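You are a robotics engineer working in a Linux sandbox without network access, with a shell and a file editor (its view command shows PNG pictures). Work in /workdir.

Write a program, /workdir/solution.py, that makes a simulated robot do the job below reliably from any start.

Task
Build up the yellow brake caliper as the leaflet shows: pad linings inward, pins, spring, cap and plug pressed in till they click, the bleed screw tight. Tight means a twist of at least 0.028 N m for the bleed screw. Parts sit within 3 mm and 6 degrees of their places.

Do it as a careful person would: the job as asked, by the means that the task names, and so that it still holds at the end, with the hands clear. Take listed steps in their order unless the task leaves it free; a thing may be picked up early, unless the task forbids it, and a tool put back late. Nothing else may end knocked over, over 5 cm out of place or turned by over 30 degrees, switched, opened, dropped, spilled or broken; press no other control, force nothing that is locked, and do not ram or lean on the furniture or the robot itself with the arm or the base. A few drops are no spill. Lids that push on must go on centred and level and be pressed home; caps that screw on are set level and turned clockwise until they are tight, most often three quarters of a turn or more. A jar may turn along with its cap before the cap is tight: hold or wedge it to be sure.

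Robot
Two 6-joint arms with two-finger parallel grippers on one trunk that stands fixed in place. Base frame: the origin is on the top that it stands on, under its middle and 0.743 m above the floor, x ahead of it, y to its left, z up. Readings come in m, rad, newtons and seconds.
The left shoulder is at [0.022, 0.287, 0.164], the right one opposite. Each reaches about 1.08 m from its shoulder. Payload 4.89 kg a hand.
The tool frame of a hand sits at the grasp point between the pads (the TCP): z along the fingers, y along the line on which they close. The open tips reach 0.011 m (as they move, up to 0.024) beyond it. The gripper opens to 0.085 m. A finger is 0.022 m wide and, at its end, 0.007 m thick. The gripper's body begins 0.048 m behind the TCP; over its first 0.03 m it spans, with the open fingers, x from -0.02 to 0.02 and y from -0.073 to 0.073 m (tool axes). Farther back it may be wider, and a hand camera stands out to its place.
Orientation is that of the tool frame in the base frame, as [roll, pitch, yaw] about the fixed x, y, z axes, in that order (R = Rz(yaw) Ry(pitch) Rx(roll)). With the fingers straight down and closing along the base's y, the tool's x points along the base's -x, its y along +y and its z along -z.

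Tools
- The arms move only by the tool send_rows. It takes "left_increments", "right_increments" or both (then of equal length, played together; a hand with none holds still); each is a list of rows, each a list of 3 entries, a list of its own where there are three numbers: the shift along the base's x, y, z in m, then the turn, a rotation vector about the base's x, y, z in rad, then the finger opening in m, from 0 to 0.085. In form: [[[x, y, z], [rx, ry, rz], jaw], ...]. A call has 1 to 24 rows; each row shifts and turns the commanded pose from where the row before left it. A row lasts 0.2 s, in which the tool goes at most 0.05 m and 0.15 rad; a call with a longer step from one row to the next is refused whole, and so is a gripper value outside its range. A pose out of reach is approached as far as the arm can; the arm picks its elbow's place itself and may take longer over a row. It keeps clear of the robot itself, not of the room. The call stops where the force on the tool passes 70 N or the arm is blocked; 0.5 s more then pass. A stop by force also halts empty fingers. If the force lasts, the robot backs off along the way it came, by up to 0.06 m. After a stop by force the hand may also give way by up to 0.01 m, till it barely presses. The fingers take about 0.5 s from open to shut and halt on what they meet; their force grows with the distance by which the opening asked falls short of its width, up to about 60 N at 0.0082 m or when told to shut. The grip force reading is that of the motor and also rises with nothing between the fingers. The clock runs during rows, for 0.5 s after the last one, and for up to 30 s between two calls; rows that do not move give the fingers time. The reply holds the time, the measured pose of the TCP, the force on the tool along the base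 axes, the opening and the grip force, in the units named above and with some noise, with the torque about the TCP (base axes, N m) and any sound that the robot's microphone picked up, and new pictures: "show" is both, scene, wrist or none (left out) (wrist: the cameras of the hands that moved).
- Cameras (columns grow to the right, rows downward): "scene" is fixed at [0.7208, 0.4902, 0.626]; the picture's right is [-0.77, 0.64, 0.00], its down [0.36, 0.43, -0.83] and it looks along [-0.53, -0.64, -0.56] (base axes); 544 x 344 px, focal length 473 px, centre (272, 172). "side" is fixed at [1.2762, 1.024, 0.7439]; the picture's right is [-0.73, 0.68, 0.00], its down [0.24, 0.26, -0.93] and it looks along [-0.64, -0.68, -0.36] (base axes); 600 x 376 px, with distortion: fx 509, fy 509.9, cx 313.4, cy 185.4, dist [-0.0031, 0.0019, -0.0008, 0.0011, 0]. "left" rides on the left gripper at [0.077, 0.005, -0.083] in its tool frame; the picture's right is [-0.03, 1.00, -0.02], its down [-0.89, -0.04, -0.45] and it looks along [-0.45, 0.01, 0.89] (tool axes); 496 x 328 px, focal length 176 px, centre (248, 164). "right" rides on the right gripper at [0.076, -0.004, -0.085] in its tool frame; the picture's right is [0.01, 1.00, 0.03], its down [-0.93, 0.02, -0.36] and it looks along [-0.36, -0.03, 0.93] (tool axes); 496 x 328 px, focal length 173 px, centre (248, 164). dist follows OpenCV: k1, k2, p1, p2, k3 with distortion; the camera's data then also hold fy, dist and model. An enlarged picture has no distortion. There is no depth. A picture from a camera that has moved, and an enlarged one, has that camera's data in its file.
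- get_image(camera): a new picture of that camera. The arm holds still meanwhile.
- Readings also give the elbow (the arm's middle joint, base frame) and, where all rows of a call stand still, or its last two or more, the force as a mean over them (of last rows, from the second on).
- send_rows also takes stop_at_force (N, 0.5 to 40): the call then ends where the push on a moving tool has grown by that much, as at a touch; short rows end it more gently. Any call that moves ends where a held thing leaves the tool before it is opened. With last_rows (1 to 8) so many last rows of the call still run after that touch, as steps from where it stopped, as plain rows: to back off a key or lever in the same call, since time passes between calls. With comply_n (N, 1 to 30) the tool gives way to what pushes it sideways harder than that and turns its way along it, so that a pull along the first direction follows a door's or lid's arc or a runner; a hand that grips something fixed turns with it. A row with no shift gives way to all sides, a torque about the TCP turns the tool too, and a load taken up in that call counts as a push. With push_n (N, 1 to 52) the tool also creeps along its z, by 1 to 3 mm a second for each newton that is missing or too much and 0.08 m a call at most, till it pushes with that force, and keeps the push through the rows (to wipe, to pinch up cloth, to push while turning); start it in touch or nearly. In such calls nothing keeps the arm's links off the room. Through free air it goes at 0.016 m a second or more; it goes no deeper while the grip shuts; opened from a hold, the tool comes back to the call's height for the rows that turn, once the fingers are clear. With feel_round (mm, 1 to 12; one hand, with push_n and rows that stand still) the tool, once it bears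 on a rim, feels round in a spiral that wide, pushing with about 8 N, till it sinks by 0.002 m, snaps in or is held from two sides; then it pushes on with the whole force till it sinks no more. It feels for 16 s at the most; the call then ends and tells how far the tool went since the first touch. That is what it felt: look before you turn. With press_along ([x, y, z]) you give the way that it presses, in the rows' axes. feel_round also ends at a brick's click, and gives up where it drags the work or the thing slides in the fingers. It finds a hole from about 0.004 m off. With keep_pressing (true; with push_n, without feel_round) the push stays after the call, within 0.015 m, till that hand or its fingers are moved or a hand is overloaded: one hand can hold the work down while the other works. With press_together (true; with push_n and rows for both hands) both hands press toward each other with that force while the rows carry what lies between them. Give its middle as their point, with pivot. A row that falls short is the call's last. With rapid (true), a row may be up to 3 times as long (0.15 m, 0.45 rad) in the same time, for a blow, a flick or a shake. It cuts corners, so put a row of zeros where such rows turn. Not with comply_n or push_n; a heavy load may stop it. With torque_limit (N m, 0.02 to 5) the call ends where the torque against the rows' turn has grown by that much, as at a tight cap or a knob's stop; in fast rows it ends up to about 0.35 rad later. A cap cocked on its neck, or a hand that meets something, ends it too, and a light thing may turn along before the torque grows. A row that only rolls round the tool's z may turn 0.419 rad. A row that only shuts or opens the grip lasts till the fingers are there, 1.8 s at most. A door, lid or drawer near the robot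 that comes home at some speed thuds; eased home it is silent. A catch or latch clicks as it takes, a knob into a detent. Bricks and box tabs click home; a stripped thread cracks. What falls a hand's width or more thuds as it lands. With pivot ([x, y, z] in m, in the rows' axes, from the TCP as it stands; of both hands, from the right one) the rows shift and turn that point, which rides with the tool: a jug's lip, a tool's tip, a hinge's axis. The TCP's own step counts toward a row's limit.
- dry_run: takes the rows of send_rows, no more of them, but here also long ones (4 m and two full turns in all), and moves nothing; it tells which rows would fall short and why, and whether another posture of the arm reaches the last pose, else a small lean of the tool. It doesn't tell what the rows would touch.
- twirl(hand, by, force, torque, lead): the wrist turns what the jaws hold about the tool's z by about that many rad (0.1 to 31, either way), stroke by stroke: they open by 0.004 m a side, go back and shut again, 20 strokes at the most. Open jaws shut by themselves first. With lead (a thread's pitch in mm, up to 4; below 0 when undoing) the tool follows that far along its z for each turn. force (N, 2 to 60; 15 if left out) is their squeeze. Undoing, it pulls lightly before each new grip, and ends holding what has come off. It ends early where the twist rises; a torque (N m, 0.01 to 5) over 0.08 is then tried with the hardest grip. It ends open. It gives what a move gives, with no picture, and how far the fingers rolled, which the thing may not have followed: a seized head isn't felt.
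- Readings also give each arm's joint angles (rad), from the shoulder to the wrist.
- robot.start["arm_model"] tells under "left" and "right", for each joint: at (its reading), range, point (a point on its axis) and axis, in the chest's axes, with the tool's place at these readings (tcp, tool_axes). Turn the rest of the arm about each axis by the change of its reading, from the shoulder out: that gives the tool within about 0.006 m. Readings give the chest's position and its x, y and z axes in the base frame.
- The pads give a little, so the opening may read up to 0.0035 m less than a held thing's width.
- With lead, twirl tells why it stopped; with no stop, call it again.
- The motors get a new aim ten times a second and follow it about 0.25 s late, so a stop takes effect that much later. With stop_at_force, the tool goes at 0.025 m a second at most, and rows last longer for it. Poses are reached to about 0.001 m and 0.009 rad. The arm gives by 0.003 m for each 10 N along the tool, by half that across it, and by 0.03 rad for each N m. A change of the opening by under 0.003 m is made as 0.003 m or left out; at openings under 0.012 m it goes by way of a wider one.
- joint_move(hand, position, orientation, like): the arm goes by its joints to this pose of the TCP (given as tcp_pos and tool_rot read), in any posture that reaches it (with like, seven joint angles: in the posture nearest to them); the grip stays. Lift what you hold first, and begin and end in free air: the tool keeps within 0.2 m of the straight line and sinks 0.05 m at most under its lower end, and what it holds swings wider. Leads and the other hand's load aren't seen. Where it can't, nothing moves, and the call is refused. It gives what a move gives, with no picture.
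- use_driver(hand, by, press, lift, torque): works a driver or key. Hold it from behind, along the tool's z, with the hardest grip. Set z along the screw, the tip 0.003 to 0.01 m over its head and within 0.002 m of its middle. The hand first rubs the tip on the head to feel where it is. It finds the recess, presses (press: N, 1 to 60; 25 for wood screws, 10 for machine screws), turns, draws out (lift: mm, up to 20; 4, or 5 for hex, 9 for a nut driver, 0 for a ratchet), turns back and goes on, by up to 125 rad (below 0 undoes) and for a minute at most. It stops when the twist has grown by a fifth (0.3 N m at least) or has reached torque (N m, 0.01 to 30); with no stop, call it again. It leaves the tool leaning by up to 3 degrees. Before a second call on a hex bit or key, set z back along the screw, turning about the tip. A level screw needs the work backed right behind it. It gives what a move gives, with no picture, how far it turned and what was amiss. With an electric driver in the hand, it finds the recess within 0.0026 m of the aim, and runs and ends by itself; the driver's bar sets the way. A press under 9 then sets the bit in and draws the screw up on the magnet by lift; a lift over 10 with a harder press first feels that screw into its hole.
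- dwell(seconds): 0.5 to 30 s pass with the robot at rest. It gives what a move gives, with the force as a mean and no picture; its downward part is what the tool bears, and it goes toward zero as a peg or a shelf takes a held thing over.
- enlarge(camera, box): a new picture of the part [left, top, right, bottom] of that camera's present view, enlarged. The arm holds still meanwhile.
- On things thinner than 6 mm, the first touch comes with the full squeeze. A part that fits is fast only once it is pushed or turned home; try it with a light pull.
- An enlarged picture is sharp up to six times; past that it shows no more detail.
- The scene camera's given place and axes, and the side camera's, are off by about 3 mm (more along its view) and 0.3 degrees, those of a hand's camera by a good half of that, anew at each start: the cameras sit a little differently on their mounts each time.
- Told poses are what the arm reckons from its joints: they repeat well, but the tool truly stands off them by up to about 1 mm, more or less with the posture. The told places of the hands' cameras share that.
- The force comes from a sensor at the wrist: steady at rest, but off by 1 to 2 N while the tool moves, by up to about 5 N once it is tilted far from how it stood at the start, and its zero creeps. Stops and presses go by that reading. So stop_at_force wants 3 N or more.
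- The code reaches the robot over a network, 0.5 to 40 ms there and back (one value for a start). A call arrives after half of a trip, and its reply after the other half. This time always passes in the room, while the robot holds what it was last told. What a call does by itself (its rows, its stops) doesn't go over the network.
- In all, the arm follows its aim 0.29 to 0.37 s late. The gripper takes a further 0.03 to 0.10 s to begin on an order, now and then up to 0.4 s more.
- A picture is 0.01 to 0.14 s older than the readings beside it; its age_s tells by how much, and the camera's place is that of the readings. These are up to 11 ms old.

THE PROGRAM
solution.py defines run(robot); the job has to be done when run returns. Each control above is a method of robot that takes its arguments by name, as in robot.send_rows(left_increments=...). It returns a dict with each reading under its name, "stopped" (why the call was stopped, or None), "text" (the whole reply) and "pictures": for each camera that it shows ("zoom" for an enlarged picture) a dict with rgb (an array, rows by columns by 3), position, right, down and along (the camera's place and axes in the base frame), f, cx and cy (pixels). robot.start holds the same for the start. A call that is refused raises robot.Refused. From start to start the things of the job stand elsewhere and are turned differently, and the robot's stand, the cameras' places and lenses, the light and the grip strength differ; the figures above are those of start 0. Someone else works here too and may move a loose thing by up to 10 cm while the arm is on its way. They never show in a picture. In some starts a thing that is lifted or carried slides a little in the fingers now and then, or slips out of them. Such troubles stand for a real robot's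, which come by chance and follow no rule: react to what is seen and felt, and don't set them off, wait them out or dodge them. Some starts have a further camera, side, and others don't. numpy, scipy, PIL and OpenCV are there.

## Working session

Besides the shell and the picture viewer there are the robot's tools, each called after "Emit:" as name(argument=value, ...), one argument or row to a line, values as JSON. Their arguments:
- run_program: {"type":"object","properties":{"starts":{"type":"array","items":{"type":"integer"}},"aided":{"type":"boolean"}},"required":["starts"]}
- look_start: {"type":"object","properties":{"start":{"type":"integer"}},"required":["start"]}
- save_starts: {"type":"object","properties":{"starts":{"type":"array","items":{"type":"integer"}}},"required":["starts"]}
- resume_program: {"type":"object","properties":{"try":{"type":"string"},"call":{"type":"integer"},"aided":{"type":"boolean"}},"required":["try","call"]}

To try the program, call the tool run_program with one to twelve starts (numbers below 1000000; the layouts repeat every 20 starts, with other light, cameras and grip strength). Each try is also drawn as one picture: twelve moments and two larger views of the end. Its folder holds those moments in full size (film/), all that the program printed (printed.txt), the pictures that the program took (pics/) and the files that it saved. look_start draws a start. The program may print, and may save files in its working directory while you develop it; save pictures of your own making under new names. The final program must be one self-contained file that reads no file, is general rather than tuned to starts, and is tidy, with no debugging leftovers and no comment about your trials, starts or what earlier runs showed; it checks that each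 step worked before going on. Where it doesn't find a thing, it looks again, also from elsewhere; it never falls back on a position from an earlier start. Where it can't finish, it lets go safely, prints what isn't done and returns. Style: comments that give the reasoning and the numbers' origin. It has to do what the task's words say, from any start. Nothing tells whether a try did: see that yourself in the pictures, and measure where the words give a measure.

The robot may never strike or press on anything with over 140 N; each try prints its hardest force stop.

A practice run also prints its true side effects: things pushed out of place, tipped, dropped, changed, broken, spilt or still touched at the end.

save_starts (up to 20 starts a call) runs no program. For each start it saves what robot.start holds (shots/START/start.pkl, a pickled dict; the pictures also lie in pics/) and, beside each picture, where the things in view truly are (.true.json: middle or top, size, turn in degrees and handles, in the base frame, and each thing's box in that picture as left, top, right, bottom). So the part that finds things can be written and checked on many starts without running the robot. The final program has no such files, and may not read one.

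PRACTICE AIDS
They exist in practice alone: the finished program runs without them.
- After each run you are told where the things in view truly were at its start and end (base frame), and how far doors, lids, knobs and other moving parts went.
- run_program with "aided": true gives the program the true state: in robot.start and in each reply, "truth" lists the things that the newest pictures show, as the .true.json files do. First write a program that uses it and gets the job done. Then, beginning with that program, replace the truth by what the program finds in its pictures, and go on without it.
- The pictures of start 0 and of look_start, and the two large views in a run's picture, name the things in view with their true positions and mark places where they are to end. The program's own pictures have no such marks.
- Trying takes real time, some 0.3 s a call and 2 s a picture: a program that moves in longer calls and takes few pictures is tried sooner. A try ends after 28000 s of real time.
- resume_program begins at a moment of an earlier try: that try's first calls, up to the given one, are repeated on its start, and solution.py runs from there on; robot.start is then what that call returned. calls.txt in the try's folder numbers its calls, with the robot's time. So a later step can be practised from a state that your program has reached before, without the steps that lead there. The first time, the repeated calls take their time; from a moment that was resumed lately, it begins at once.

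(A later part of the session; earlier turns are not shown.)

```bash
cd /workdir && ls && wc -l src/*.py dev/*.py && cat mk.sh && cat src/a_head.py src/b_shape.py src/c_models.py
```

```text
__pycache__
data
dev
mk.sh
mont.py
par.sh
pics
runs
shots
solution.py
src
start0
v
    91 src/a_head.py
   108 src/b_shape.py
   138 src/c_models.py
    95 src/d_arm.py
   238 src/e_vision.py
   168 src/f_search.py
   109 src/g_rig.py
    72 src/h_room.py
    99 src/i_bench.py
   151 src/j_parts.py
   167 src/k_survey.py
   209 src/l_job.py
    21 dev/armv.py
    60 dev/base.py
    17 dev/cstat.py
    60 dev/debug.py
    45 dev/e1.py
    38 dev/e10.py
    15 dev/e11.py
    33 dev/e12.py
    18 dev/e13.py
    14 dev/e2.py
    24 dev/e3.py
    17 dev/e4.py
    33 dev/e5.py
    37 dev/e6.py
    30 dev/e7.py
    38 dev/e8.py
    54 dev/e9.py
    78 dev/fitdims.py
    22 dev/kin.py
    11 dev/leafv.py
    62 dev/lib.py
    27 dev/m_block.py
    33 dev/m_cal.py
    34 dev/m_cal2.py
    19 dev/m_fing.py
    31 dev/m_rack.py
    20 dev/m_rack2.py
    38 dev/mech.py
    12 dev/r1.py
     3 dev/sv.py
    18 dev/t2.py
    16 dev/t3.py
    16 dev/t4.py
    11 dev/t5.py
    28 dev/t6.py
    24 dev/t7.py
    18 dev/t8.py
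    34 dev/tri.py
    23 dev/ut.py
  2777 total
#!/bin/bash
# mk.sh [extra dev files]: builds solution.py from src (plus the extras)
cd /workdir; cat src/*.py > solution.py
for f in "$@"; do echo >> solution.py; cat dev/$f >> solution.py; done
python -m py_compile solution.py && wc -l solution.py
"""Builds up the yellow brake caliper: pads, pins, spring, bleed screw, inlet plug, dust cap."""
import collections
import functools
import itertools
import math

import cv2
import numpy as np
from scipy.spatial import ConvexHull, cKDTree
from scipy.spatial.distance import cdist
from scipy.spatial.transform import Rotation

MM = 0.001
DEG = math.pi / 180
X, Y, Z = np.eye(3)
ZERO = np.zeros(3)
HANDS = ("left", "right")
OTHER = {"left": "right", "right": "left"}


class Trouble(Exception):
    """A step did not work out as it should; the text says what was seen or felt."""


# ---------------------------------------------------------------------------------------------
# Poses
# ---------------------------------------------------------------------------------------------

def norm(v):
    return float(np.linalg.norm(v))


def unit(v):
    return v / np.maximum(np.linalg.norm(v, axis=-1, keepdims=True), 1e-12)


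def wrap(angle):
    return (angle + math.pi) % (2 * math.pi) - math.pi


def turn(vector):
    """The matrix of a rotation vector."""
    return cv2.Rodrigues(np.asarray(vector, float))[0]


def turn_between(first, second):
    """The rotation vector, about the base's axes, that takes one orientation into the other."""
    return Rotation.from_matrix(second @ first.T).as_rotvec()


class Pose:
    """A frame: its origin p, its axes as the columns of R, and the size s of what it carries."""

    def __init__(self, p=ZERO, R=np.eye(3), s=1.0):
        self.p, self.R, self.s = np.array(p, float), np.array(R, float), float(s)

    def __matmul__(self, inner):
        return Pose(self.out(inner.p), self.R @ inner.R, self.s * inner.s)

    def out(self, points):
        """Points given in this frame, in the frame around it."""
        return self.p + self.s * np.asarray(points, float) @ self.R.T

    def into(self, points):
        return (np.asarray(points, float) - self.p) @ self.R / self.s

    def inverse(self):
        return Pose(self.into(ZERO), self.R.T, 1 / self.s)

    def shifted(self, by):
        return Pose(self.p + by, self.R, self.s)

    @property
    def yaw(self):
        return math.atan2(self.R[1, 0], self.R[0, 0])

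    @property
    def lean(self):
        """The angle between this frame's z and the vertical."""
        return math.acos(np.clip(self.R[2, 2], -1, 1))


def upright(p, yaw, s=1.0):
    return Pose(p, turn(yaw * Z), s)


def pointing_down(yaw):
    """The tool's axes with the fingers straight down and the camera's side facing along yaw."""
    return turn(yaw * Z) @ np.diag([1.0, -1.0, -1.0])


# ---------------------------------------------------------------------------------------------
# Shapes: things as sets of convex solids, from which their visible edges follow
# ---------------------------------------------------------------------------------------------

def box(xs, ys, zs):
    return np.array(list(itertools.product(xs, ys, zs)), float)


def prism(outline, ys):
    """An outline in the x-z plane, drawn out along y."""
    return np.array([(x, y, z) for x, z in outline for y in ys], float)


def circle(centre, axis, radius, corners=32):
    """A circle about the x (0), y (1) or z (2) axis."""
    angles = np.arange(corners) * 2 * math.pi / corners
    points = np.tile(np.array(centre, float), (corners, 1))
    points[:, (axis + 1) % 3] += radius * np.cos(angles)
    points[:, (axis + 2) % 3] += radius * np.sin(angles)
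    return points


def turned(centre, axis, profile, corners=32):
    """A convex turned part; profile lists (place along the axis, radius)."""
    return np.vstack([circle(np.array(centre, float) + at * np.eye(3)[axis], axis, radius, corners)
                      for at, radius in profile])


def mirrored(outline):
    return list(outline) + [(-x, z) for x, z in outline]


class Shape:
    """solids: corner lists in mm. loops: (closed line, the way it faces), such as a hole's rim.
    blinds: solids that hide what is behind them but whose own edges are too soft to measure."""

    def __init__(self, solids, loops=(), blinds=()):
        edges, self.hulls, self.triangles = [], [], []
        for number, corners in enumerate(list(solids) + list(blinds)):
            hull = ConvexHull(corners * MM)
            middle = hull.points.mean(0)
            reach = np.linalg.norm(hull.points - middle, axis=1).max()
            self.hulls.append((np.unique(hull.equations.round(7), axis=0), middle, reach))
            self.triangles += list(hull.points[hull.simplices])
            if number >= len(solids):
                continue
            normals = hull.equations[:, :3]
            for i, triangle in enumerate(hull.simplices):
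                for k, j in enumerate(hull.neighbors[i]):
                    if j > i and normals[i] @ normals[j] < 0.99999:
                        edges.append((*hull.points[np.delete(triangle, k)], normals[i], normals[j]))
        self.corners = np.vstack(list(solids) + list(blinds)) * MM
        self.middle = (self.corners.min(0) + self.corners.max(0)) / 2
        self.radius = np.linalg.norm(self.corners - self.middle, axis=1).max()
        # Faces that meet at under 25 degrees belong to a round surface: only its outline shows.
        sharp = [first @ second < math.cos(25 * DEG) for _, _, first, second in edges]
        for line, facing in loops:
            edges += [(a, b, facing, facing) for a, b in zip(line * MM, np.roll(line * MM, 1, 0))]
            sharp += [True] * len(line)
        self.start, self.end, self.face_a, self.face_b = (np.array(v) for v in zip(*edges))
        self.sharp = np.array(sharp)

    def skin(self):
        """Points all over the surface, about 4 mm apart: what the arms have to keep clear of."""
        points = []
        for a, b, c in self.triangles:
            u, v = (np.linspace(0, 1, 2 + int(norm(side) / (3 * MM))) for side in (b - a, c - a))
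            u, v = (w.reshape(-1, 1) for w in np.meshgrid(u, v))
            points.append((a + u * (b - a) + v * (c - a))[(u + v)[:, 0] <= 1.001])
        points = np.vstack(points)
        return points[np.unique((points / (4 * MM)).round(), axis=0, return_index=True)[1]]

    def hides(self, eye, points, grown=-0.05 * MM):
        """Which points are hidden from the eye by this shape, grown by so much all round."""
        hidden = np.zeros(len(points), bool)
        rays = eye - points
        ways = unit(rays)
        if not np.any(np.linalg.norm(np.cross(self.middle - points, ways), axis=1) < self.radius):
            return hidden
        for planes, middle, reach in self.hulls:
            passing = np.linalg.norm(np.cross(middle - points, ways), axis=1)
            near = np.flatnonzero(~hidden & (passing < reach + 2 * max(grown, 0)))
            if not len(near):
                continue
            height = points[near] @ planes[:, :3].T + planes[:, 3] - grown
            climb = rays[near] @ planes[:, :3].T + 1e-12
            crossing = -height / climb
            enters = np.where(climb < 0, crossing, 0).max(1).clip(0)
            leaves = np.where(climb > 0, crossing, 1).min(1).clip(None, 1)
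            hidden[near] = enters < leaves
        return hidden

    def edges(self, eye, spacing):
        """Points along the edges that show from the eye, and the edges' directions there."""
        front_a = np.sum((eye - self.start) * self.face_a, 1) > 0
        front_b = np.sum((eye - self.start) * self.face_b, 1) > 0
        shown = (front_a != front_b) | (self.sharp & front_a)
        start, run = self.start[shown], (self.end - self.start)[shown]
        lengths = np.linalg.norm(run, axis=1)
        ends = np.cumsum(lengths)
        marks = np.arange(spacing / 2, ends[-1], spacing)
        edge = np.searchsorted(ends, marks)
        points = start[edge] + run[edge] * (1 - (ends[edge] - marks) / lengths[edge])[:, None]
        seen = ~self.hides(eye, points)
        return points[seen], unit(run[edge][seen])


# All measures below are in mm at size 1 and were taken from calibrated close-up pictures. The
# caliper, its parts and their holders share one size factor, which is measured at run time.

# Caliper: origin on the bench under its middle, x along the disc, y the way that the pins go in.
BOSS_X, BOSS_Y, BOSS_TOP = 53.45, 43.95, 100.8
PIN_X, PIN_Z, WASHER_Y = 22.95, 95.15, -40.05
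WALL_Y, DISC_Y, BRIDGE_TOP = 26.5, 10.7, 91.5


def caliper_shape():
    def wall(inset, top):
        return mirrored([(66.7 - inset / 2, top), (69.7 - inset, top - 3 + inset / 2),
                         (69.7 - inset, 45.4), (46.9 - inset / 2, 23.4 + inset)])

    arc = [(130 * math.sin(a), 130 * math.cos(a) - 57.55) for a in np.linspace(-0.32, 0.32, 13)]
    solids = [prism(arc + mirrored([(40, 24)]), (-DISC_Y, DISC_Y)),
              box((-100.25, 100.25), (-71.7, 71.7), (0, 6))]
    blinds = [box((-45, 45), (-30, 30), (23, 32)), box((-88, 88), (-11, 11), (6, 45))]
    loops = []
    for side in (-1, 1):
        boss, washer = (side * BOSS_X, BOSS_Y, 0), (side * PIN_X, 0, PIN_Z)
        bridge = [(39.5, BRIDGE_TOP), (63, BRIDGE_TOP), (68.7, 85.8), (68.7, 76), (37, 76), (37, 86)]
        solids += [
            turned(boss, 2, [(70, 9.3), (BOSS_TOP, 9.3)]),
            turned(washer, 1, [(-38.4, 6.8), (WASHER_Y, 6.8)]),
            prism([(side * x, z) for x, z in bridge], (-32.5, 32.5)),
            np.vstack([prism(wall(0, 78.8), [side * 26.6]), prism(wall(2, 79.15), [side * 53.45]),
                       prism(wall(0, 81.15), [side * 29.5, side * 51.45])]),
            turned((0, 0, 53.5), 1, [(side * 45, 24.8), (side * 58.2, 24.8), (side * 62.1, 21)])]
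        blinds.append(box((side * 36.9, side * 69), (-30, 30), (29, 77)))
        loops += [(circle((side * BOSS_X, BOSS_Y, BOSS_TOP), 2, 4.9), Z),
                  (circle((side * PIN_X, WASHER_Y, PIN_Z), 1, 4.25), -Y)]
        loops += [(circle((0, side * WALL_Y, 53.5), 1, r), -side * Y) for r in (20.4, 12.75)]
        for end in (-1, 1):
            lug_ys = (end * WALL_Y, end * 38.3)
            solids += [
                np.vstack([turned(washer, 1, [(y, 7) for y in lug_ys]),
                           box((side * PIN_X - 7, side * PIN_X + 7), lug_ys, [77])]),
                turned((side * 57.4, 0, 62.45), 1, [(end * 53, 7.15), (end * 56.7, 7.15)], 12)[1::2]]
            loops.append((circle((side * 90.2, end * 61.1, 7), 2, 7.8), Z))
    return Shape(solids, loops, blinds)


# Pad: origin at the top of the back plate, in the middle; the lining faces -y.
PAD_HEIGHT, PLATE_HALF, LINING_Y = 71.6, 2.36, -11.9


def pad_shape():
    plate = mirrored([(32.3, -PAD_HEIGHT), (35.85, -68), (35.85, -24.2), (31.55, -5.2), (26.85, 0)])
    lining = [(0.9, -71), (29.7, -71), (31.8, -69), (31.8, -32.8), (22.3, -29.5), (0.9, -27.1)]
    return Shape([prism(plate, (-PLATE_HALF, PLATE_HALF))] +
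                 [prism([(side * x, z) for x, z in lining], (LINING_Y, -PLATE_HALF))
                  for side in (-1, 1)])


# Rack and block: origin on the bench under the middle. The places on them are those of the parts'
# own origins.
RACK_SLOT_Y, RACK_FLOOR = 33.4, 12.3
BLOCK_TOP, CRADLE_XS, CRADLE_Y, CRADLE_Z = 18.5, (-71.25, -23.35), -40.55, 31.35


def rack_shape():
    rails = [box((-42.8, 42.8), (slot * RACK_SLOT_Y + side * 8.7, slot * RACK_SLOT_Y + side * 15.7),
                 (11, 27.6)) for slot in (-1, 1) for side in (-1, 1)]
    return Shape([box((-52.55, 52.55), (-62.15, 62.15), (0, RACK_FLOOR))] + rails)


def block_shape():
    posts = [box((x + side * 3.4, x + side * 10.1), (end * 20.3, end * 27.4), (17, 31.95))
             for x in CRADLE_XS for side in (-1, 1) for end in (-1, 1)]
    return Shape([box((-100.2, 100.2), (-71.25, 71.25), (0, BLOCK_TOP))] + posts)


# Spring: origin under its middle, level with its feet; x along it. Only the upper face shines,
# so the sheet is drawn thinner than it is.
SPRING_HEIGHT = 26.2


def spring_shape():
    half = [(7.35, SPRING_HEIGHT), (9.15, 9.9), (30.9, 9.9), (38.4, 1.3), (48.1, 1.3)]
    line = np.array([(-x, z) for x, z in half[::-1]] + half)
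    strips = [(a, b, unit(b - a)[::-1] * (0.2, -0.2)) for a, b in zip(line, line[1:])]
    return Shape([prism([a, b, b + under, a + under], (-10.55, 10.55)) for a, b, under in strips])


def leaflet_shape():
    """Origin under the middle; the printed board leans back by 30 degrees, towards +y."""
    board = prism([(-95, 0), (-92, 0), (58, 261.5), (56, 262.5)], (-207, 207))
    ribs = [prism([(-90, 2), (79, 2), (8, 174)], (x - 1, x + 1)) for x in (-124, 124)]
    base = box((-92, 95), (-207, 207), (0, 2))
    return Shape([solid[:, [1, 0, 2]] for solid in (board, base)],
                 blinds=[rib[:, [1, 0, 2]] for rib in ribs])


# Pin: origin where the shank leaves the head, x towards the point.
PIN_LENGTH, HEAD_LENGTH = 80.0, 11.0
PIN = Shape([turned(ZERO, 0, [(0, 2.5), (75, 2.5), (PIN_LENGTH, 1)]),
             turned(ZERO, 0, [(-HEAD_LENGTH, 4.55), (0, 4.55)])])

# Screw, plug and cap: origin in the middle of the top, z up.
SCREW_LENGTH, PLUG_LENGTH, CAP_LENGTH = 30.5, 22.7, 14.0
SCREW = Shape([turned(ZERO, 2, [(0, 2.35), (-4.1, 3.45), (-7, 3.45)]),
               turned(ZERO, 2, [(-11, 6.1), (-20.2, 6.1)], 6),
               turned(ZERO, 2, [(-20, 4.1), (-28, 4.1), (-SCREW_LENGTH, 2.5)])],
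              blinds=[turned(ZERO, 2, [(-7, 2.6), (-11, 2.6)], 12)])
PLUG = Shape([turned(ZERO, 2, [(0, 6.2), (-11.5, 6.2)]),
              turned(ZERO, 2, [(-11.5, 8.6), (-13.3, 8.6)]),
              turned(ZERO, 2, [(-13, 4.4), (-PLUG_LENGTH, 4.0)])])
CAP = Shape([turned(ZERO, 2, [(0, 5.3), (-1.5, 6.4), (-CAP_LENGTH, 6.4)])])
CALIPER, PAD, SPRING = caliper_shape(), pad_shape(), spring_shape()
RACK, BLOCK, LEAFLET = rack_shape(), block_shape(), leaflet_shape()

CORNER_X, CORNER_RADIUS = 6.05, 4.95  # the fingertips' rounded corners


def finger_reach(gap):
    """How far the fingertips stand beyond the TCP: the linkage swings them out as they shut."""
    return MM * np.interp(gap / MM, [0, 10, 20, 30, 40, 50, 60, 70, 85.3],
                          [24.2, 24.33, 24.0, 23.4, 22.3, 20.8, 18.8, 16.2, 10.96])


@functools.lru_cache(maxsize=None)
def gripper_shape(gap):
    """The gripper in the tool frame. Only the two pads are measured; the linkage just hides."""
    half, tip = gap / MM / 2 * 1.004, finger_reach(gap) / MM
    corner = [(CORNER_X + CORNER_RADIUS * math.cos(a), tip - CORNER_RADIUS * (1 - math.sin(a)))
              for a in np.linspace(0, math.pi / 2, 6)]
    outline = mirrored([(11, tip - 37.5)] + corner)
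    solids, blinds = [], [box((-32, 32), (-40, 40), (-130, -66))]
    for side in (-1, 1):
        solids += [prism(outline, (side * (half + a), side * (half + b)))
                   for a, b in ((0, 1.56), (1.56, 6.62))]
        knuckle = box((-15, 15), (side * (half + 1), side * (half + 22)), (tip - 60, tip - 39))
        blinds += [box((-8.5, 8.5), (side * (half + 6.8), side * (half + 16)), (tip - 40, tip - 5)),
                   np.vstack([knuckle, box((-21, 21), (side * 5, side * 72), (-90, -62))])]
    return Shape(solids, blinds=blinds)
```

```bash
cd /workdir && cat src/d_arm.py src/e_vision.py src/f_search.py
```

```text
# ---------------------------------------------------------------------------------------------
# The arms as strings of balls. Lengths are from the robot's arm model, girths from pictures with
# some 15 mm added; the left arm is the mirror image of the right one.
# ---------------------------------------------------------------------------------------------

SHOULDER = np.array([0.06, -0.42, 0.164])
UPPER_ARM, FOREARM, WRIST_SIDE, WRIST_LINK, TOOL_LENGTH = 0.425, 0.392, 0.134, 0.1, 0.242
MIRROR = {"right": np.array([1, 1, 1]), "left": np.array([1, -1, 1])}
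# Swing, lift, elbow and roll, each a little short of its stop.
LOWEST, HIGHEST = np.array([-2.9, -1.6, 0.15, -2.98]), np.array([2.9, 1.9, 2.82, 2.98])


def string(start, end, radius):
    """Balls (x, y, z, radius) that overlap along a line."""
    count = 2 + int(norm(np.subtract(end, start)) / (0.6 * radius))
    return np.column_stack([np.linspace(start, end, count), np.full(count, radius)])


# The mast between the arms, as the robot's own guard has it: foot, leaning pole and head.
MAST = np.vstack([string(0.02 * Z, 0.04 * Z, 0.05), string(0.08 * Z, (-0.17, 0, 0.8), 0.039),
                  [(-0.12, 0, 0.85, 0.11)]])


@functools.lru_cache(maxsize=None)
def hand_balls(gap):
    """In the tool frame: the camera with its bracket and the gripper's body, then the fingers."""
    half, tip = gap / MM / 2, finger_reach(gap) / MM
    body = [(85, 0, -97, 28), (55, 0, -120, 20), (-20, 0, -115, 20), (0, 0, -100, 38)]
    finger = [(0, 30, -75, 28), (0, 46 + half / 5, -55, 20), (0, half + 22, tip - 60, 18),
              (0, half + 12, tip - 40, 14), (0, half + 7, tip - 25, 10)]
    finger += [(x * side, half + y, tip - z, radius) for side in (-1, 1)
               for x, y, z, radius in ((4, 7, 12, 7), (6, 3.3, 4, 3.5))]
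    return MM * np.array(body + finger + [(x, -y, z, radius) for x, y, z, radius in finger])


class Posture:
    """How an arm stands, elbow up, with its tool at a pose. reached is False where it cannot."""

    def __init__(self, hand, tool):
        self.hand, self.tool = hand, tool
        mirror = MIRROR[hand]
        across, along = tool.R[:, 0] * mirror, tool.R[:, 2] * mirror
        wrist = tool.p * mirror - TOOL_LENGTH * along - SHOULDER
        spread = math.hypot(wrist[0], wrist[1])
        self.swing = math.atan2(wrist[1], wrist[0]) - math.asin(min(1, WRIST_SIDE / (spread + 1e-9)))
        ahead = np.array([math.cos(self.swing), math.sin(self.swing), 0])
        aside = np.array([-ahead[1], ahead[0], 0])
        link = unit(np.cross(along, aside))
        self.roll = math.atan2(np.cross(across, link) @ along, -link @ across)
        far = wrist - WRIST_LINK * link - WRIST_SIDE * aside
        bend = (far @ far - UPPER_ARM ** 2 - FOREARM ** 2) / (2 * UPPER_ARM * FOREARM)
        bend = math.acos(min(1, max(-1, bend)))
        lift = math.atan2(far @ ahead, far[2]) - math.atan2(
            FOREARM * math.sin(bend), UPPER_ARM + FOREARM * math.cos(bend))
        angles = np.array([self.swing, lift, bend, self.roll])
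        self.reached = (spread > WRIST_SIDE + 0.02 and abs(along @ aside) < 0.95
                        and bool(np.all((angles > LOWEST) & (angles < HIGHEST))))
        up = math.sin(lift) * ahead + math.cos(lift) * Z
        self.limbs = [[(-0.13 * Z, ZERO, 0.07)],
                      [(0.138 * aside - 0.017 * up, 0.138 * aside + 0.43 * up, 0.075)],
                      [(UPPER_ARM * up + 0.02 * aside, far, 0.056), (far, far + WRIST_SIDE * aside, 0.05)],
                      [(wrist - 0.115 * link, wrist, 0.05), (wrist - 0.015 * along, wrist + 0.11 * along, 0.045)]]

    def arm(self):
        """Four groups of balls: shoulder, upper arm, forearm, wrist."""
        return [(np.vstack([string(*limb) for limb in group]) + (*SHOULDER, 0)) * (*MIRROR[self.hand], 1)
                for group in self.limbs]

    def carried(self, balls):
        """Balls given in the tool frame, in the base frame."""
        return np.column_stack([self.tool.out(balls[:, :3]), balls[:, 3]])


def held_out(hand, swing, reach, height, roll):
    """The pose of a tool that points down, from its arm's swing and roll and its reach and height."""
    p = SHOULDER * (1, 1, 0) + turn(swing * Z) @ (reach, WRIST_SIDE, height)
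    return Pose(p * MIRROR[hand], pointing_down((swing + math.pi - roll) * MIRROR[hand][1]))


def bearings(hand, tool):
    """The inverse of held_out; a tool that leans is taken as if it were set upright."""
    x, y, _ = tool.p * MIRROR[hand] - SHOULDER
    reach = math.sqrt(max(x * x + y * y - WRIST_SIDE ** 2, 1e-4))
    swing = math.atan2(y, x) - math.atan2(WRIST_SIDE, reach)
    yaw = math.atan2(tool.R[1, 0] + tool.R[0, 1], tool.R[0, 0] - tool.R[1, 1])
    roll = Posture(hand, tool).roll
    return np.array([swing, reach, tool.p[2], roll + wrap(swing + math.pi - yaw * MIRROR[hand][1] - roll)])


def gaps_between(balls, others):
    """For each ball, the free distance to the nearest of the others."""
    return (cdist(balls[:, :3], others[:, :3]) - others[:, 3]).min(1) - balls[:, 3]


# ---------------------------------------------------------------------------------------------
# Measuring: a shape's edges are drawn onto those in the pictures, by least squares
# ---------------------------------------------------------------------------------------------

def tool_pose(readings, hand):
    return Pose(readings[f"{hand}_tcp_pos"],
                Rotation.from_euler("xyz", readings[f"{hand}_tool_rot"]).as_matrix())


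class Camera:
    """Holds how far a camera truly sits from where it is told to, in its own axes."""

    def __init__(self, name, picture):
        self.name = name
        self.f, self.centre = picture["f"], np.array([picture["cx"], picture["cy"]], float)
        self.size = np.array(picture["rgb"].shape[1::-1], float)
        self.reset()

    def reset(self):
        """Back to the stated errors: 3 mm (more along the view) and 0.3 degrees, half on a hand."""
        stated = np.array([3 * MM, 3 * MM, 6 * MM] + [0.3 * DEG] * 3) * (0.6 if self.name in HANDS else 1)
        self.error, self.knowledge = np.zeros(6), np.diag(stated ** -2)

    def true_pose(self, told):
        return told @ Pose(self.error[:3], turn(self.error[3:]))


class Shot:
    """One picture, with how the arms stood when it was taken."""

    def __init__(self, camera, picture, readings):
        self.camera = camera
        self.tools = {hand: tool_pose(readings, hand) for hand in HANDS}
        self.fingers = {hand: Body(gripper_shape(round(readings[f"{hand}_finger_gap"], 4)), Pose(), hand)
                        for hand in HANDS}
        postures = [Posture(hand, self.tools[hand]) for hand in HANDS]
        self.arms = np.vstack([balls * (1, 1, 1, 0.85) for posture in postures for balls in posture.arm] +
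                              [posture.carried(hand_balls(0)[:4]) for posture in postures
                               if posture.hand != camera.name])
        self.rgb = np.asarray(picture["rgb"], np.float32)
        self.size = np.array(self.rgb.shape[1::-1])
        # The told centre counts from the picture's corner, an index from its first pixel's middle.
        self.f, self.centre = picture["f"], np.array([picture["cx"], picture["cy"]]) - 0.5
        if picture.get("dist") is not None:
            plain = np.array([[self.f, 0, self.centre[0]], [0, self.f, self.centre[1]], Z])
            lens = plain.copy()
            lens[1, 1] = picture.get("fy", self.f)
            self.rgb = cv2.undistort(self.rgb, lens, np.array(picture["dist"], float), None, plain)
        axes = np.column_stack([picture["right"], picture["down"], picture["along"]])
        self.told = Pose(picture["position"], axes)
        self.smoothed = {}

    @property
    def pose(self):
        return self.camera.true_pose(self.told)

    def project(self, points):
        local = self.pose.into(points)
        return self.centre + self.f * local[..., :2] / np.maximum(local[..., 2:], 1e-4)

    def inside(self, pixels, border=2):
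        return np.all((pixels >= border) & (pixels <= self.size - 1 - border), axis=-1)

    def smooth(self, blur):
        """The blurred picture, and the colour slope per pixel that its grain alone gives."""
        if blur not in self.smoothed:
            image = cv2.GaussianBlur(self.rgb, (0, 0), blur)
            grain = np.median(np.linalg.norm(np.diff(image[::4], axis=1), axis=2))
            self.smoothed[blur] = image, max(float(grain), 0.3 / blur)
        return self.smoothed[blur]

    def shows(self, points, covers=(), own=None):
        """Which points lie in the picture and are hidden neither by the robot nor by the covers."""
        eye = self.pose.p
        shown = self.inside(self.project(points), 3)
        rays, balls = points[shown] - eye, self.arms[:, :3] - eye
        depths = unit(rays) @ balls.T
        between = (depths > 0) & (depths < np.linalg.norm(rays, axis=1, keepdims=True))
        shown[shown] = ~np.any(between & (np.sum(balls ** 2, 1) - depths ** 2 < self.arms[:, 3] ** 2), 1)
        for cover in (*self.fingers.values(), *covers):
            if cover is not own:
                frame = cover.pose_in(self)
                shown[shown] = ~cover.shape.hides(frame.into(eye), frame.into(points[shown]))
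        return shown

    def scale(self, point):
        """Pixels per metre at that point."""
        return self.f / max(self.pose.into(point)[2], 0.02)


def sample(image, pixels):
    """The picture's values at pixel places of any array shape."""
    flat = np.asarray(pixels, np.float32).reshape(-1, 2).clip(-1e4, 1e4)
    grid = np.vstack([flat, np.zeros((1024 - len(flat) % 1024, 2), np.float32)]).reshape(-1, 1024, 2)
    values = cv2.remap(image, grid, None, cv2.INTER_LINEAR, borderMode=cv2.BORDER_REPLICATE)
    return values.reshape(-1, *image.shape[2:])[:len(flat)].reshape(
        np.shape(pixels)[:-1] + image.shape[2:])


class Body:
    """A shape at a pose: in the base frame, or in the tool frame of the hand that carries it."""

    def __init__(self, shape, pose, hand=None):
        self.shape, self.pose, self.hand = shape, pose, hand
        self.match = 0.0  # the share of its visible edges that the last fit found in the pictures
        self.points = 0   # how many edge points that was judged on

    def pose_in(self, shot):
        return shot.tools[self.hand] @ self.pose if self.hand else self.pose


def doubt(shift=0.0, rise=0.0, lean=0.0, yaw=0.0, size=0.0):
    """How far a pose may be off before a fit: x, y, z, the turns about them, and the size."""
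    return np.array([shift, shift, rise, lean, lean, yaw, size])


def outline(body, shot, others=(), spacing=3.0):
    """The body's visible edge points: in space, in the picture, and the edges' normals there."""
    pose = body.pose_in(shot)
    points, ways = body.shape.edges(pose.into(shot.pose.p), spacing / shot.scale(pose.out(body.shape.middle)))
    points, ways = pose.out(points), ways @ pose.R.T
    keep = shot.shows(points, others, body)
    points, ways = points[keep], ways[keep]
    pixels = shot.project(points)
    along = unit(shot.project(points + 1e-4 * ways) - pixels)
    return points, pixels, along[:, ::-1] * (1, -1)


def nearest_edges(shot, pixels, normals, reach):
    """Along each normal, the offset in pixels of the likeliest edge, and how clear it is (0..1)."""
    step = max(0.5, reach / 12)
    blur = 0.7 if step < 0.9 else 1.4 if step < 2 else 2.8
    image, grain = shot.smooth(blur)
    count = math.ceil(reach / step) + 2
    offsets = np.arange(-count, count + 1) * step
    along = normals[:, None, ::-1] * (2 * blur, -2 * blur)
    line = pixels[:, None] + offsets[:, None] * normals[:, None]
    before, on, after = (sample(image, line + side * along) for side in (-1, 0, 1))
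    profile = (before + on + after) / 3
    slope = np.linalg.norm(profile[:, 2:] - profile[:, :-2], axis=2) / (2 * step)
    # An edge that crosses ours, or mere texture, changes along ours as well.
    sideways = np.linalg.norm(after - before, axis=2)[:, 2:-2] / (4 * blur)
    offsets = offsets[2:-2]
    left, peak, right = slope[:, :-2], slope[:, 1:-1], slope[:, 2:]
    strength = np.where((peak > left) & (peak >= right), peak - 1.5 * sideways - grain, 0).clip(0)
    best = (np.sqrt(strength) * np.exp(-(offsets / reach) ** 2)).argmax(1)
    left, peak, right, strength = (v[np.arange(len(best)), best] for v in (left, peak, right, strength))
    between = 0.5 * (left - right) / np.minimum(left - 2 * peak + right, -1e-6)
    return offsets[best] + step * between.clip(-0.5, 0.5), (strength / (3 * grain + 1.5 / blur)).clip(0, 1)


def edge_equations(body, shot, others, reach):
    """For each edge point: its miss in pixels, a weight, and how the miss changes with the body's
    7 and the camera's 6 unknowns. The last value is the reach in pixels."""
    pose, camera = body.pose_in(shot), shot.pose
    points, pixels, normals = outline(body, shot, others)
    if not len(points):
        return None
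    local = camera.into(points)
    pixel_reach = max(1.8, reach * shot.f / np.median(local[:, 2]))
    misses, weights = nearest_edges(shot, pixels, normals, pixel_reach)
    pull = np.column_stack([normals, -np.sum(normals * local[:, :2], 1) / local[:, 2]])
    pull *= shot.f / local[:, 2:]
    frame = shot.tools[body.hand].R if body.hand else np.eye(3)
    push, arm = pull @ camera.R.T @ frame, (points - pose.p) @ frame
    by_body = np.column_stack([push, np.cross(arm, push), np.sum(arm * push, 1)])
    return misses, weights, by_body, np.hstack([-pull, np.cross(pull, local)]), pixel_reach


# How far a fit searches in each of its rounds, for a body known to 4 mm or to 1.5 mm.
NEAR, FINE = MM * np.array([4, 3, 2, 1.2, 0.7]), MM * np.array([2, 1.2, 0.6])


def fit(body, shots, doubts, reaches, others=(), calibrate=False):
    """Moves the body onto its edges in the shots, searching so far (m) in each round. With
    calibrate, the cameras' mounting errors are solved too, with the finger pads as a gauge."""
    first = body.pose
    cameras = list({shot.camera: None for shot in shots}) if calibrate else []
    errors = [camera.error.copy() for camera in cameras]
    count = 7 + 6 * len(cameras)
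    prior = np.zeros((count, count))
    prior[:7, :7] = np.diag(np.maximum(doubts, 1e-7) ** -2.0)
    for i, camera in enumerate(cameras):
        prior[7 + 6 * i:13 + 6 * i, 7 + 6 * i:13 + 6 * i] = camera.knowledge
    total, system = np.zeros(count), prior
    for reach in reaches:
        blocks = []
        for shot in shots:
            gauges = [shot.fingers[shot.camera.name]] if calibrate and shot.camera.name in HANDS else []
            for thing in [body] + gauges:
                found = edge_equations(thing, shot, others, reach)
                if found is None:
                    continue
                misses, weights, by_body, by_camera, pixel_reach = found
                slopes = np.zeros((len(misses), count))
                slopes[:, :7] = by_body * (thing is body)
                if calibrate:
                    at = 7 + 6 * cameras.index(shot.camera)
                    slopes[:, at:at + 6] = by_camera
                blocks.append((misses, weights, slopes, np.full(len(misses), pixel_reach / 3.5)))
        if not blocks:
            break
        misses, weights, slopes, spread = (np.concatenate(v) for v in zip(*blocks))
        step = np.zeros(count)
        for widen in (3, 2, 1.5, 1, 1, 1):
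            # Neighbouring points err alike, so each counts for a ninth; far misses for less.
            trust = weights / (9 * spread ** 2) / (1 + ((misses - slopes @ step) / (widen * spread)) ** 2) ** 2
            system = slopes.T @ (slopes * trust[:, None]) + prior
            step = np.linalg.solve(system, slopes.T @ (trust * misses) - prior @ total)
        total += step
        body.pose = Pose(first.p + total[:3], turn(total[3:6]) @ first.R, first.s * (1 + total[6]))
        for i, camera in enumerate(cameras):
            camera.error = errors[i] + total[7 + 6 * i:13 + 6 * i]
    for i, camera in enumerate(cameras):
        own = slice(7 + 6 * i, 13 + 6 * i)
        camera.knowledge = np.linalg.inv(np.linalg.inv(system)[own, own])
    return judge(body, shots, others)


def calibrated_fit(body, shots, doubts, reaches, others=()):
    """A fit that solves the mounting errors of the shots' cameras afresh."""
    for shot in shots:
        shot.camera.reset()
    return fit(body, shots, doubts, reaches, others, calibrate=True)


def judge(body, shots, others=(), slack=0.35 * MM):
    """Sets and returns the share of the body's edges that lie on an edge in the pictures."""
    hits = [np.zeros(0)]
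    for shot in shots:
        found = edge_equations(body, shot, others, 1.5 * slack)
        if found is not None:
            hits.append(found[1] * (np.abs(found[0]) < found[4] / 1.5))
    hits = np.concatenate(hits)
    body.points, body.match = len(hits), float(hits.sum() / max(len(hits), 12))
    return body.match


# ---------------------------------------------------------------------------------------------
# Searching: colour tells roughly where a thing may be, its edges tell whether it is there
# ---------------------------------------------------------------------------------------------

# Ranges of log(blue / red), log(green / red) and log(brightness), wide enough for any camera's cast.
YELLOW = ((-9, -1.2), (-0.8, 0), (3.4, 9))
WOOD = ((-1.15, -0.45), (-0.5, -0.13), (3.9, 9))
PAPER = ((-0.4, 0), (-0.25, 0.08), (4.4, 9))
STEEL = ((-0.35, 0.06), (-0.15, 0.07), (4.2, 9))
BENCH = ((0.04, 0.7), (0.02, 0.5), (3.3, 5.15))
BRASS = ((-2, -0.9), (-0.55, -0.05), (3.4, 9))
RED = ((-9, -0.7), (-9, -0.7), (3.3, 9))
BLACK = ((-0.55, 0.13), (-0.35, 0.1), (0, 4.3))
DRAB = ((-0.65, 0.08), (-0.35, 0.1), (0, 4.9))
CELL = 6 * MM
BENCH_GRID = np.stack(np.meshgrid(np.arange(-0.45, 0.9, CELL), np.arange(-0.75, 0.75, CELL), [0.0],
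                                  indexing="ij"), -1)[:, :, 0]


def likeness(rgb, colour):
    """How well (0..1) pixel values fit a colour's ranges."""
    red, green, blue = np.moveaxis(np.log(rgb + 4), -1, 0)
    result = 1
    for value, (low, high), soft in zip((blue - red, green - red, np.log(rgb.mean(-1) + 4)), colour,
                                        (0.12, 0.08, 0.3)):
        result = result * (0.5 + np.minimum(value - low, high - value) / soft).clip(0, 1)
    return result


class ColourMap:
    """What several pictures agree on about the colours at some height over the whole bench."""

    def __init__(self, shots, bench):
        self.shots, self.bench = shots, bench
        self.level = functools.cache(self.level)
        self.of = functools.cache(self.of)

    def level(self, height):
        points = BENCH_GRID + (self.bench + height) * Z
        views = []
        for shot in self.shots:
            sparse = points[::3, ::3]
            shown = shot.shows(sparse.reshape(-1, 3)).reshape(sparse.shape[:2])
            # A steep view counts for more: less stands in its way.
            steep = unit(shot.pose.p - sparse)[..., 2].clip(0.2)
            weight = cv2.resize((shown * steep).astype(np.float32), points.shape[1::-1])
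            views.append((sample(shot.smooth(0.7)[0], shot.project(points)), weight))
        return views

    def of(self, colour, height):
        """The share of the views that show this colour. For the bare bench one view is enough,
        since a thing beside it may stand in the way of the others."""
        views = self.level(height)
        if colour == BENCH:
            return np.max([likeness(rgb, colour) * (2 * weight).clip(0, 1) for rgb, weight in views], 0)
        return sum(likeness(rgb, colour) * weight for rgb, weight in views) / (
            0.1 + sum(weight for _, weight in views))

    def places(self, shape, colour, size, known=()):
        """Upright poses of a thing, the likeliest first: it has its colour, the bench shows around
        it, and no known thing stands there."""
        body = shape.skin[shape.skin[:, 2] > 0.3 * shape.corners[:, 2].max()]
        body = size * body[np.linspace(0, len(body) - 1, 60).astype(int)]
        step = max(0.02, round(body[:, 2].max() / 4, 2))
        angles = np.arange(24) * 15 * DEG
        ring = np.column_stack([np.cos(angles), np.sin(angles), 0 * angles])
        ring /= np.abs(ring).max(1, keepdims=True)
        half = size * shape.corners.max(0)

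        def mean_over(points, tint, yaw):
            return np.mean([np.roll(self.of(tint, step * round(z / step)), (-round(x / CELL), -round(y / CELL)), (0, 1))
                            for x, y, z in points @ turn(yaw * Z).T], 0)

        scores = np.array([(0.1 + mean_over(body, colour, yaw)) * (
            mean_over(ring * (1.1 * half + 0.01), BENCH, yaw) - mean_over(ring * 0.75 * half, BENCH, yaw) / 2)
            for yaw in angles])
        for thing in known:
            local = thing.pose.into(BENCH_GRID)[..., :2]
            scores[:, np.all(np.abs(local) < thing.shape.corners[:, :2].max(0) + 0.01, 2)] = 0
        while True:
            yaw, row, column = np.unravel_index(scores.argmax(), scores.shape)
            place = BENCH_GRID[row, column]
            yield upright(place + self.bench * Z, angles[yaw], size), scores.max()
            scores[:, np.linalg.norm(BENCH_GRID - place, axis=2) < min(0.05, 0.6 * shape.radius)] = 0


@functools.lru_cache(maxsize=32)
def edge_field(shot, blur):
    """Per pixel, the way that the picture's edges run near it, as a vector of twice their angle."""
    image, grain = shot.smooth(0.7)
    down, right = np.gradient(image, axis=(0, 1))
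    xx, yy, xy = (np.sum(a * b, 2) for a, b in ((right, right), (down, down), (right, down)))
    field = np.dstack([xx - yy, 2 * xy]) / (xx + yy + (2 * grain + 2) ** 2)[..., None]
    field = cv2.GaussianBlur(field, (0, 0), blur) * math.sqrt(1 + blur ** 2 / 2)
    field[[0, -1]] = field[:, [0, -1]] = 0
    return field


def colour_field(shot, colour):
    field = likeness(shot.smooth(0.7)[0], colour).astype(np.float32)
    field[[0, -1]] = field[:, [0, -1]] = 0
    return field


def face_points(shape, pose, shot, others):
    """Some points of a shape that nothing else hides."""
    points = shape.skin[np.linspace(0, len(shape.skin) - 1, 24).astype(int)]
    points = pose.out(0.85 * points + 0.15 * shape.middle)
    return points[shot.shows(points, others)]


def tint(body, shot, colour, others):
    """The share of a body that has this colour in the shot."""
    points = face_points(body.shape, body.pose_in(shot), shot, others)
    return sample(colour_field(shot, colour), shot.project(points)).sum() / max(len(points), 4)


def sweep(shape, poses, shots, reach, step, others=(), colour=None):
    """Slides each pose over a level grid, so far each way. Returns for each one its best score and
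    place, the best first."""
    line = step * np.arange(-round(reach / step), round(reach / step) + 1)
    results = []
    for pose in poses:
        shifts = box(line, line, [0])
        for twin in (other for other in others if other.shape is shape):
            apart = pose.out(shape.middle) + shifts - twin.pose.out(shape.middle)
            shifts = shifts[np.linalg.norm(apart, axis=1) > 0.02]
        weights = np.ones(len(shifts))
        if colour and len(shifts):
            points = face_points(shape, pose, shots[0], others)
            weights = 1 + sample(colour_field(shots[0], colour), shots[0].project(points + shifts[:, None])).sum(1)
            likeliest = np.argsort(-weights)[:2000]
            shifts, weights = shifts[likeliest], weights[likeliest]
        scores = np.zeros(len(shifts))
        for shot in shots:
            scale = shot.scale(pose.out(shape.middle))
            points, _, normals = outline(Body(shape, pose), shot, others, scale * shape.radius / 7)
            if len(points):
                field = edge_field(shot, 2 ** (round(2 * math.log2(max(0.5, 0.5 * step * scale))) / 2))
                twice = np.column_stack([normals[:, 0] ** 2 - normals[:, 1] ** 2, 2 * normals.prod(1)])
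                scores += np.einsum("spk,pk->s", sample(field, shot.project(points + shifts[:, None])), twice)
        if len(shifts):
            results.append(((scores * weights).max(), pose.shifted(shifts[(scores * weights).argmax()])))
    return sorted(results, key=lambda result: -result[0])


def spun(pose, angles):
    """The pose turned about the vertical by each of the angles, in degrees."""
    return [Pose(pose.p, turn(angle * DEG * Z) @ pose.R, pose.s) for angle in angles]


def match_among(shape, poses, shots, reach, doubts, others=(), colour=None):
    """The body that fits the shots best, out of those found by sliding the poses so far."""
    step = 1.3 * MM + shape.radius / 55
    bodies = [Body(shape, pose) for _, pose in sweep(shape, poses, shots, reach, step, others, colour)[:4]]
    for body in bodies:
        fit(body, shots, doubts, step * np.array([2, 1.5, 1, 0.7, 0.4]), others)
    return max(bodies, key=lambda body: body.match, default=Body(shape, None))


def right_way_round(body, shots, doubts, others=()):
    """Settles the way that a nearly symmetric thing faces, by fitting it both ways."""
    twin = Body(body.shape, spun(body.pose, [180])[0])
    if fit(twin, shots, doubts, NEAR, others) > fit(body, shots, doubts, NEAR, others):
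        body.pose, body.match = twin.pose, twin.match
```

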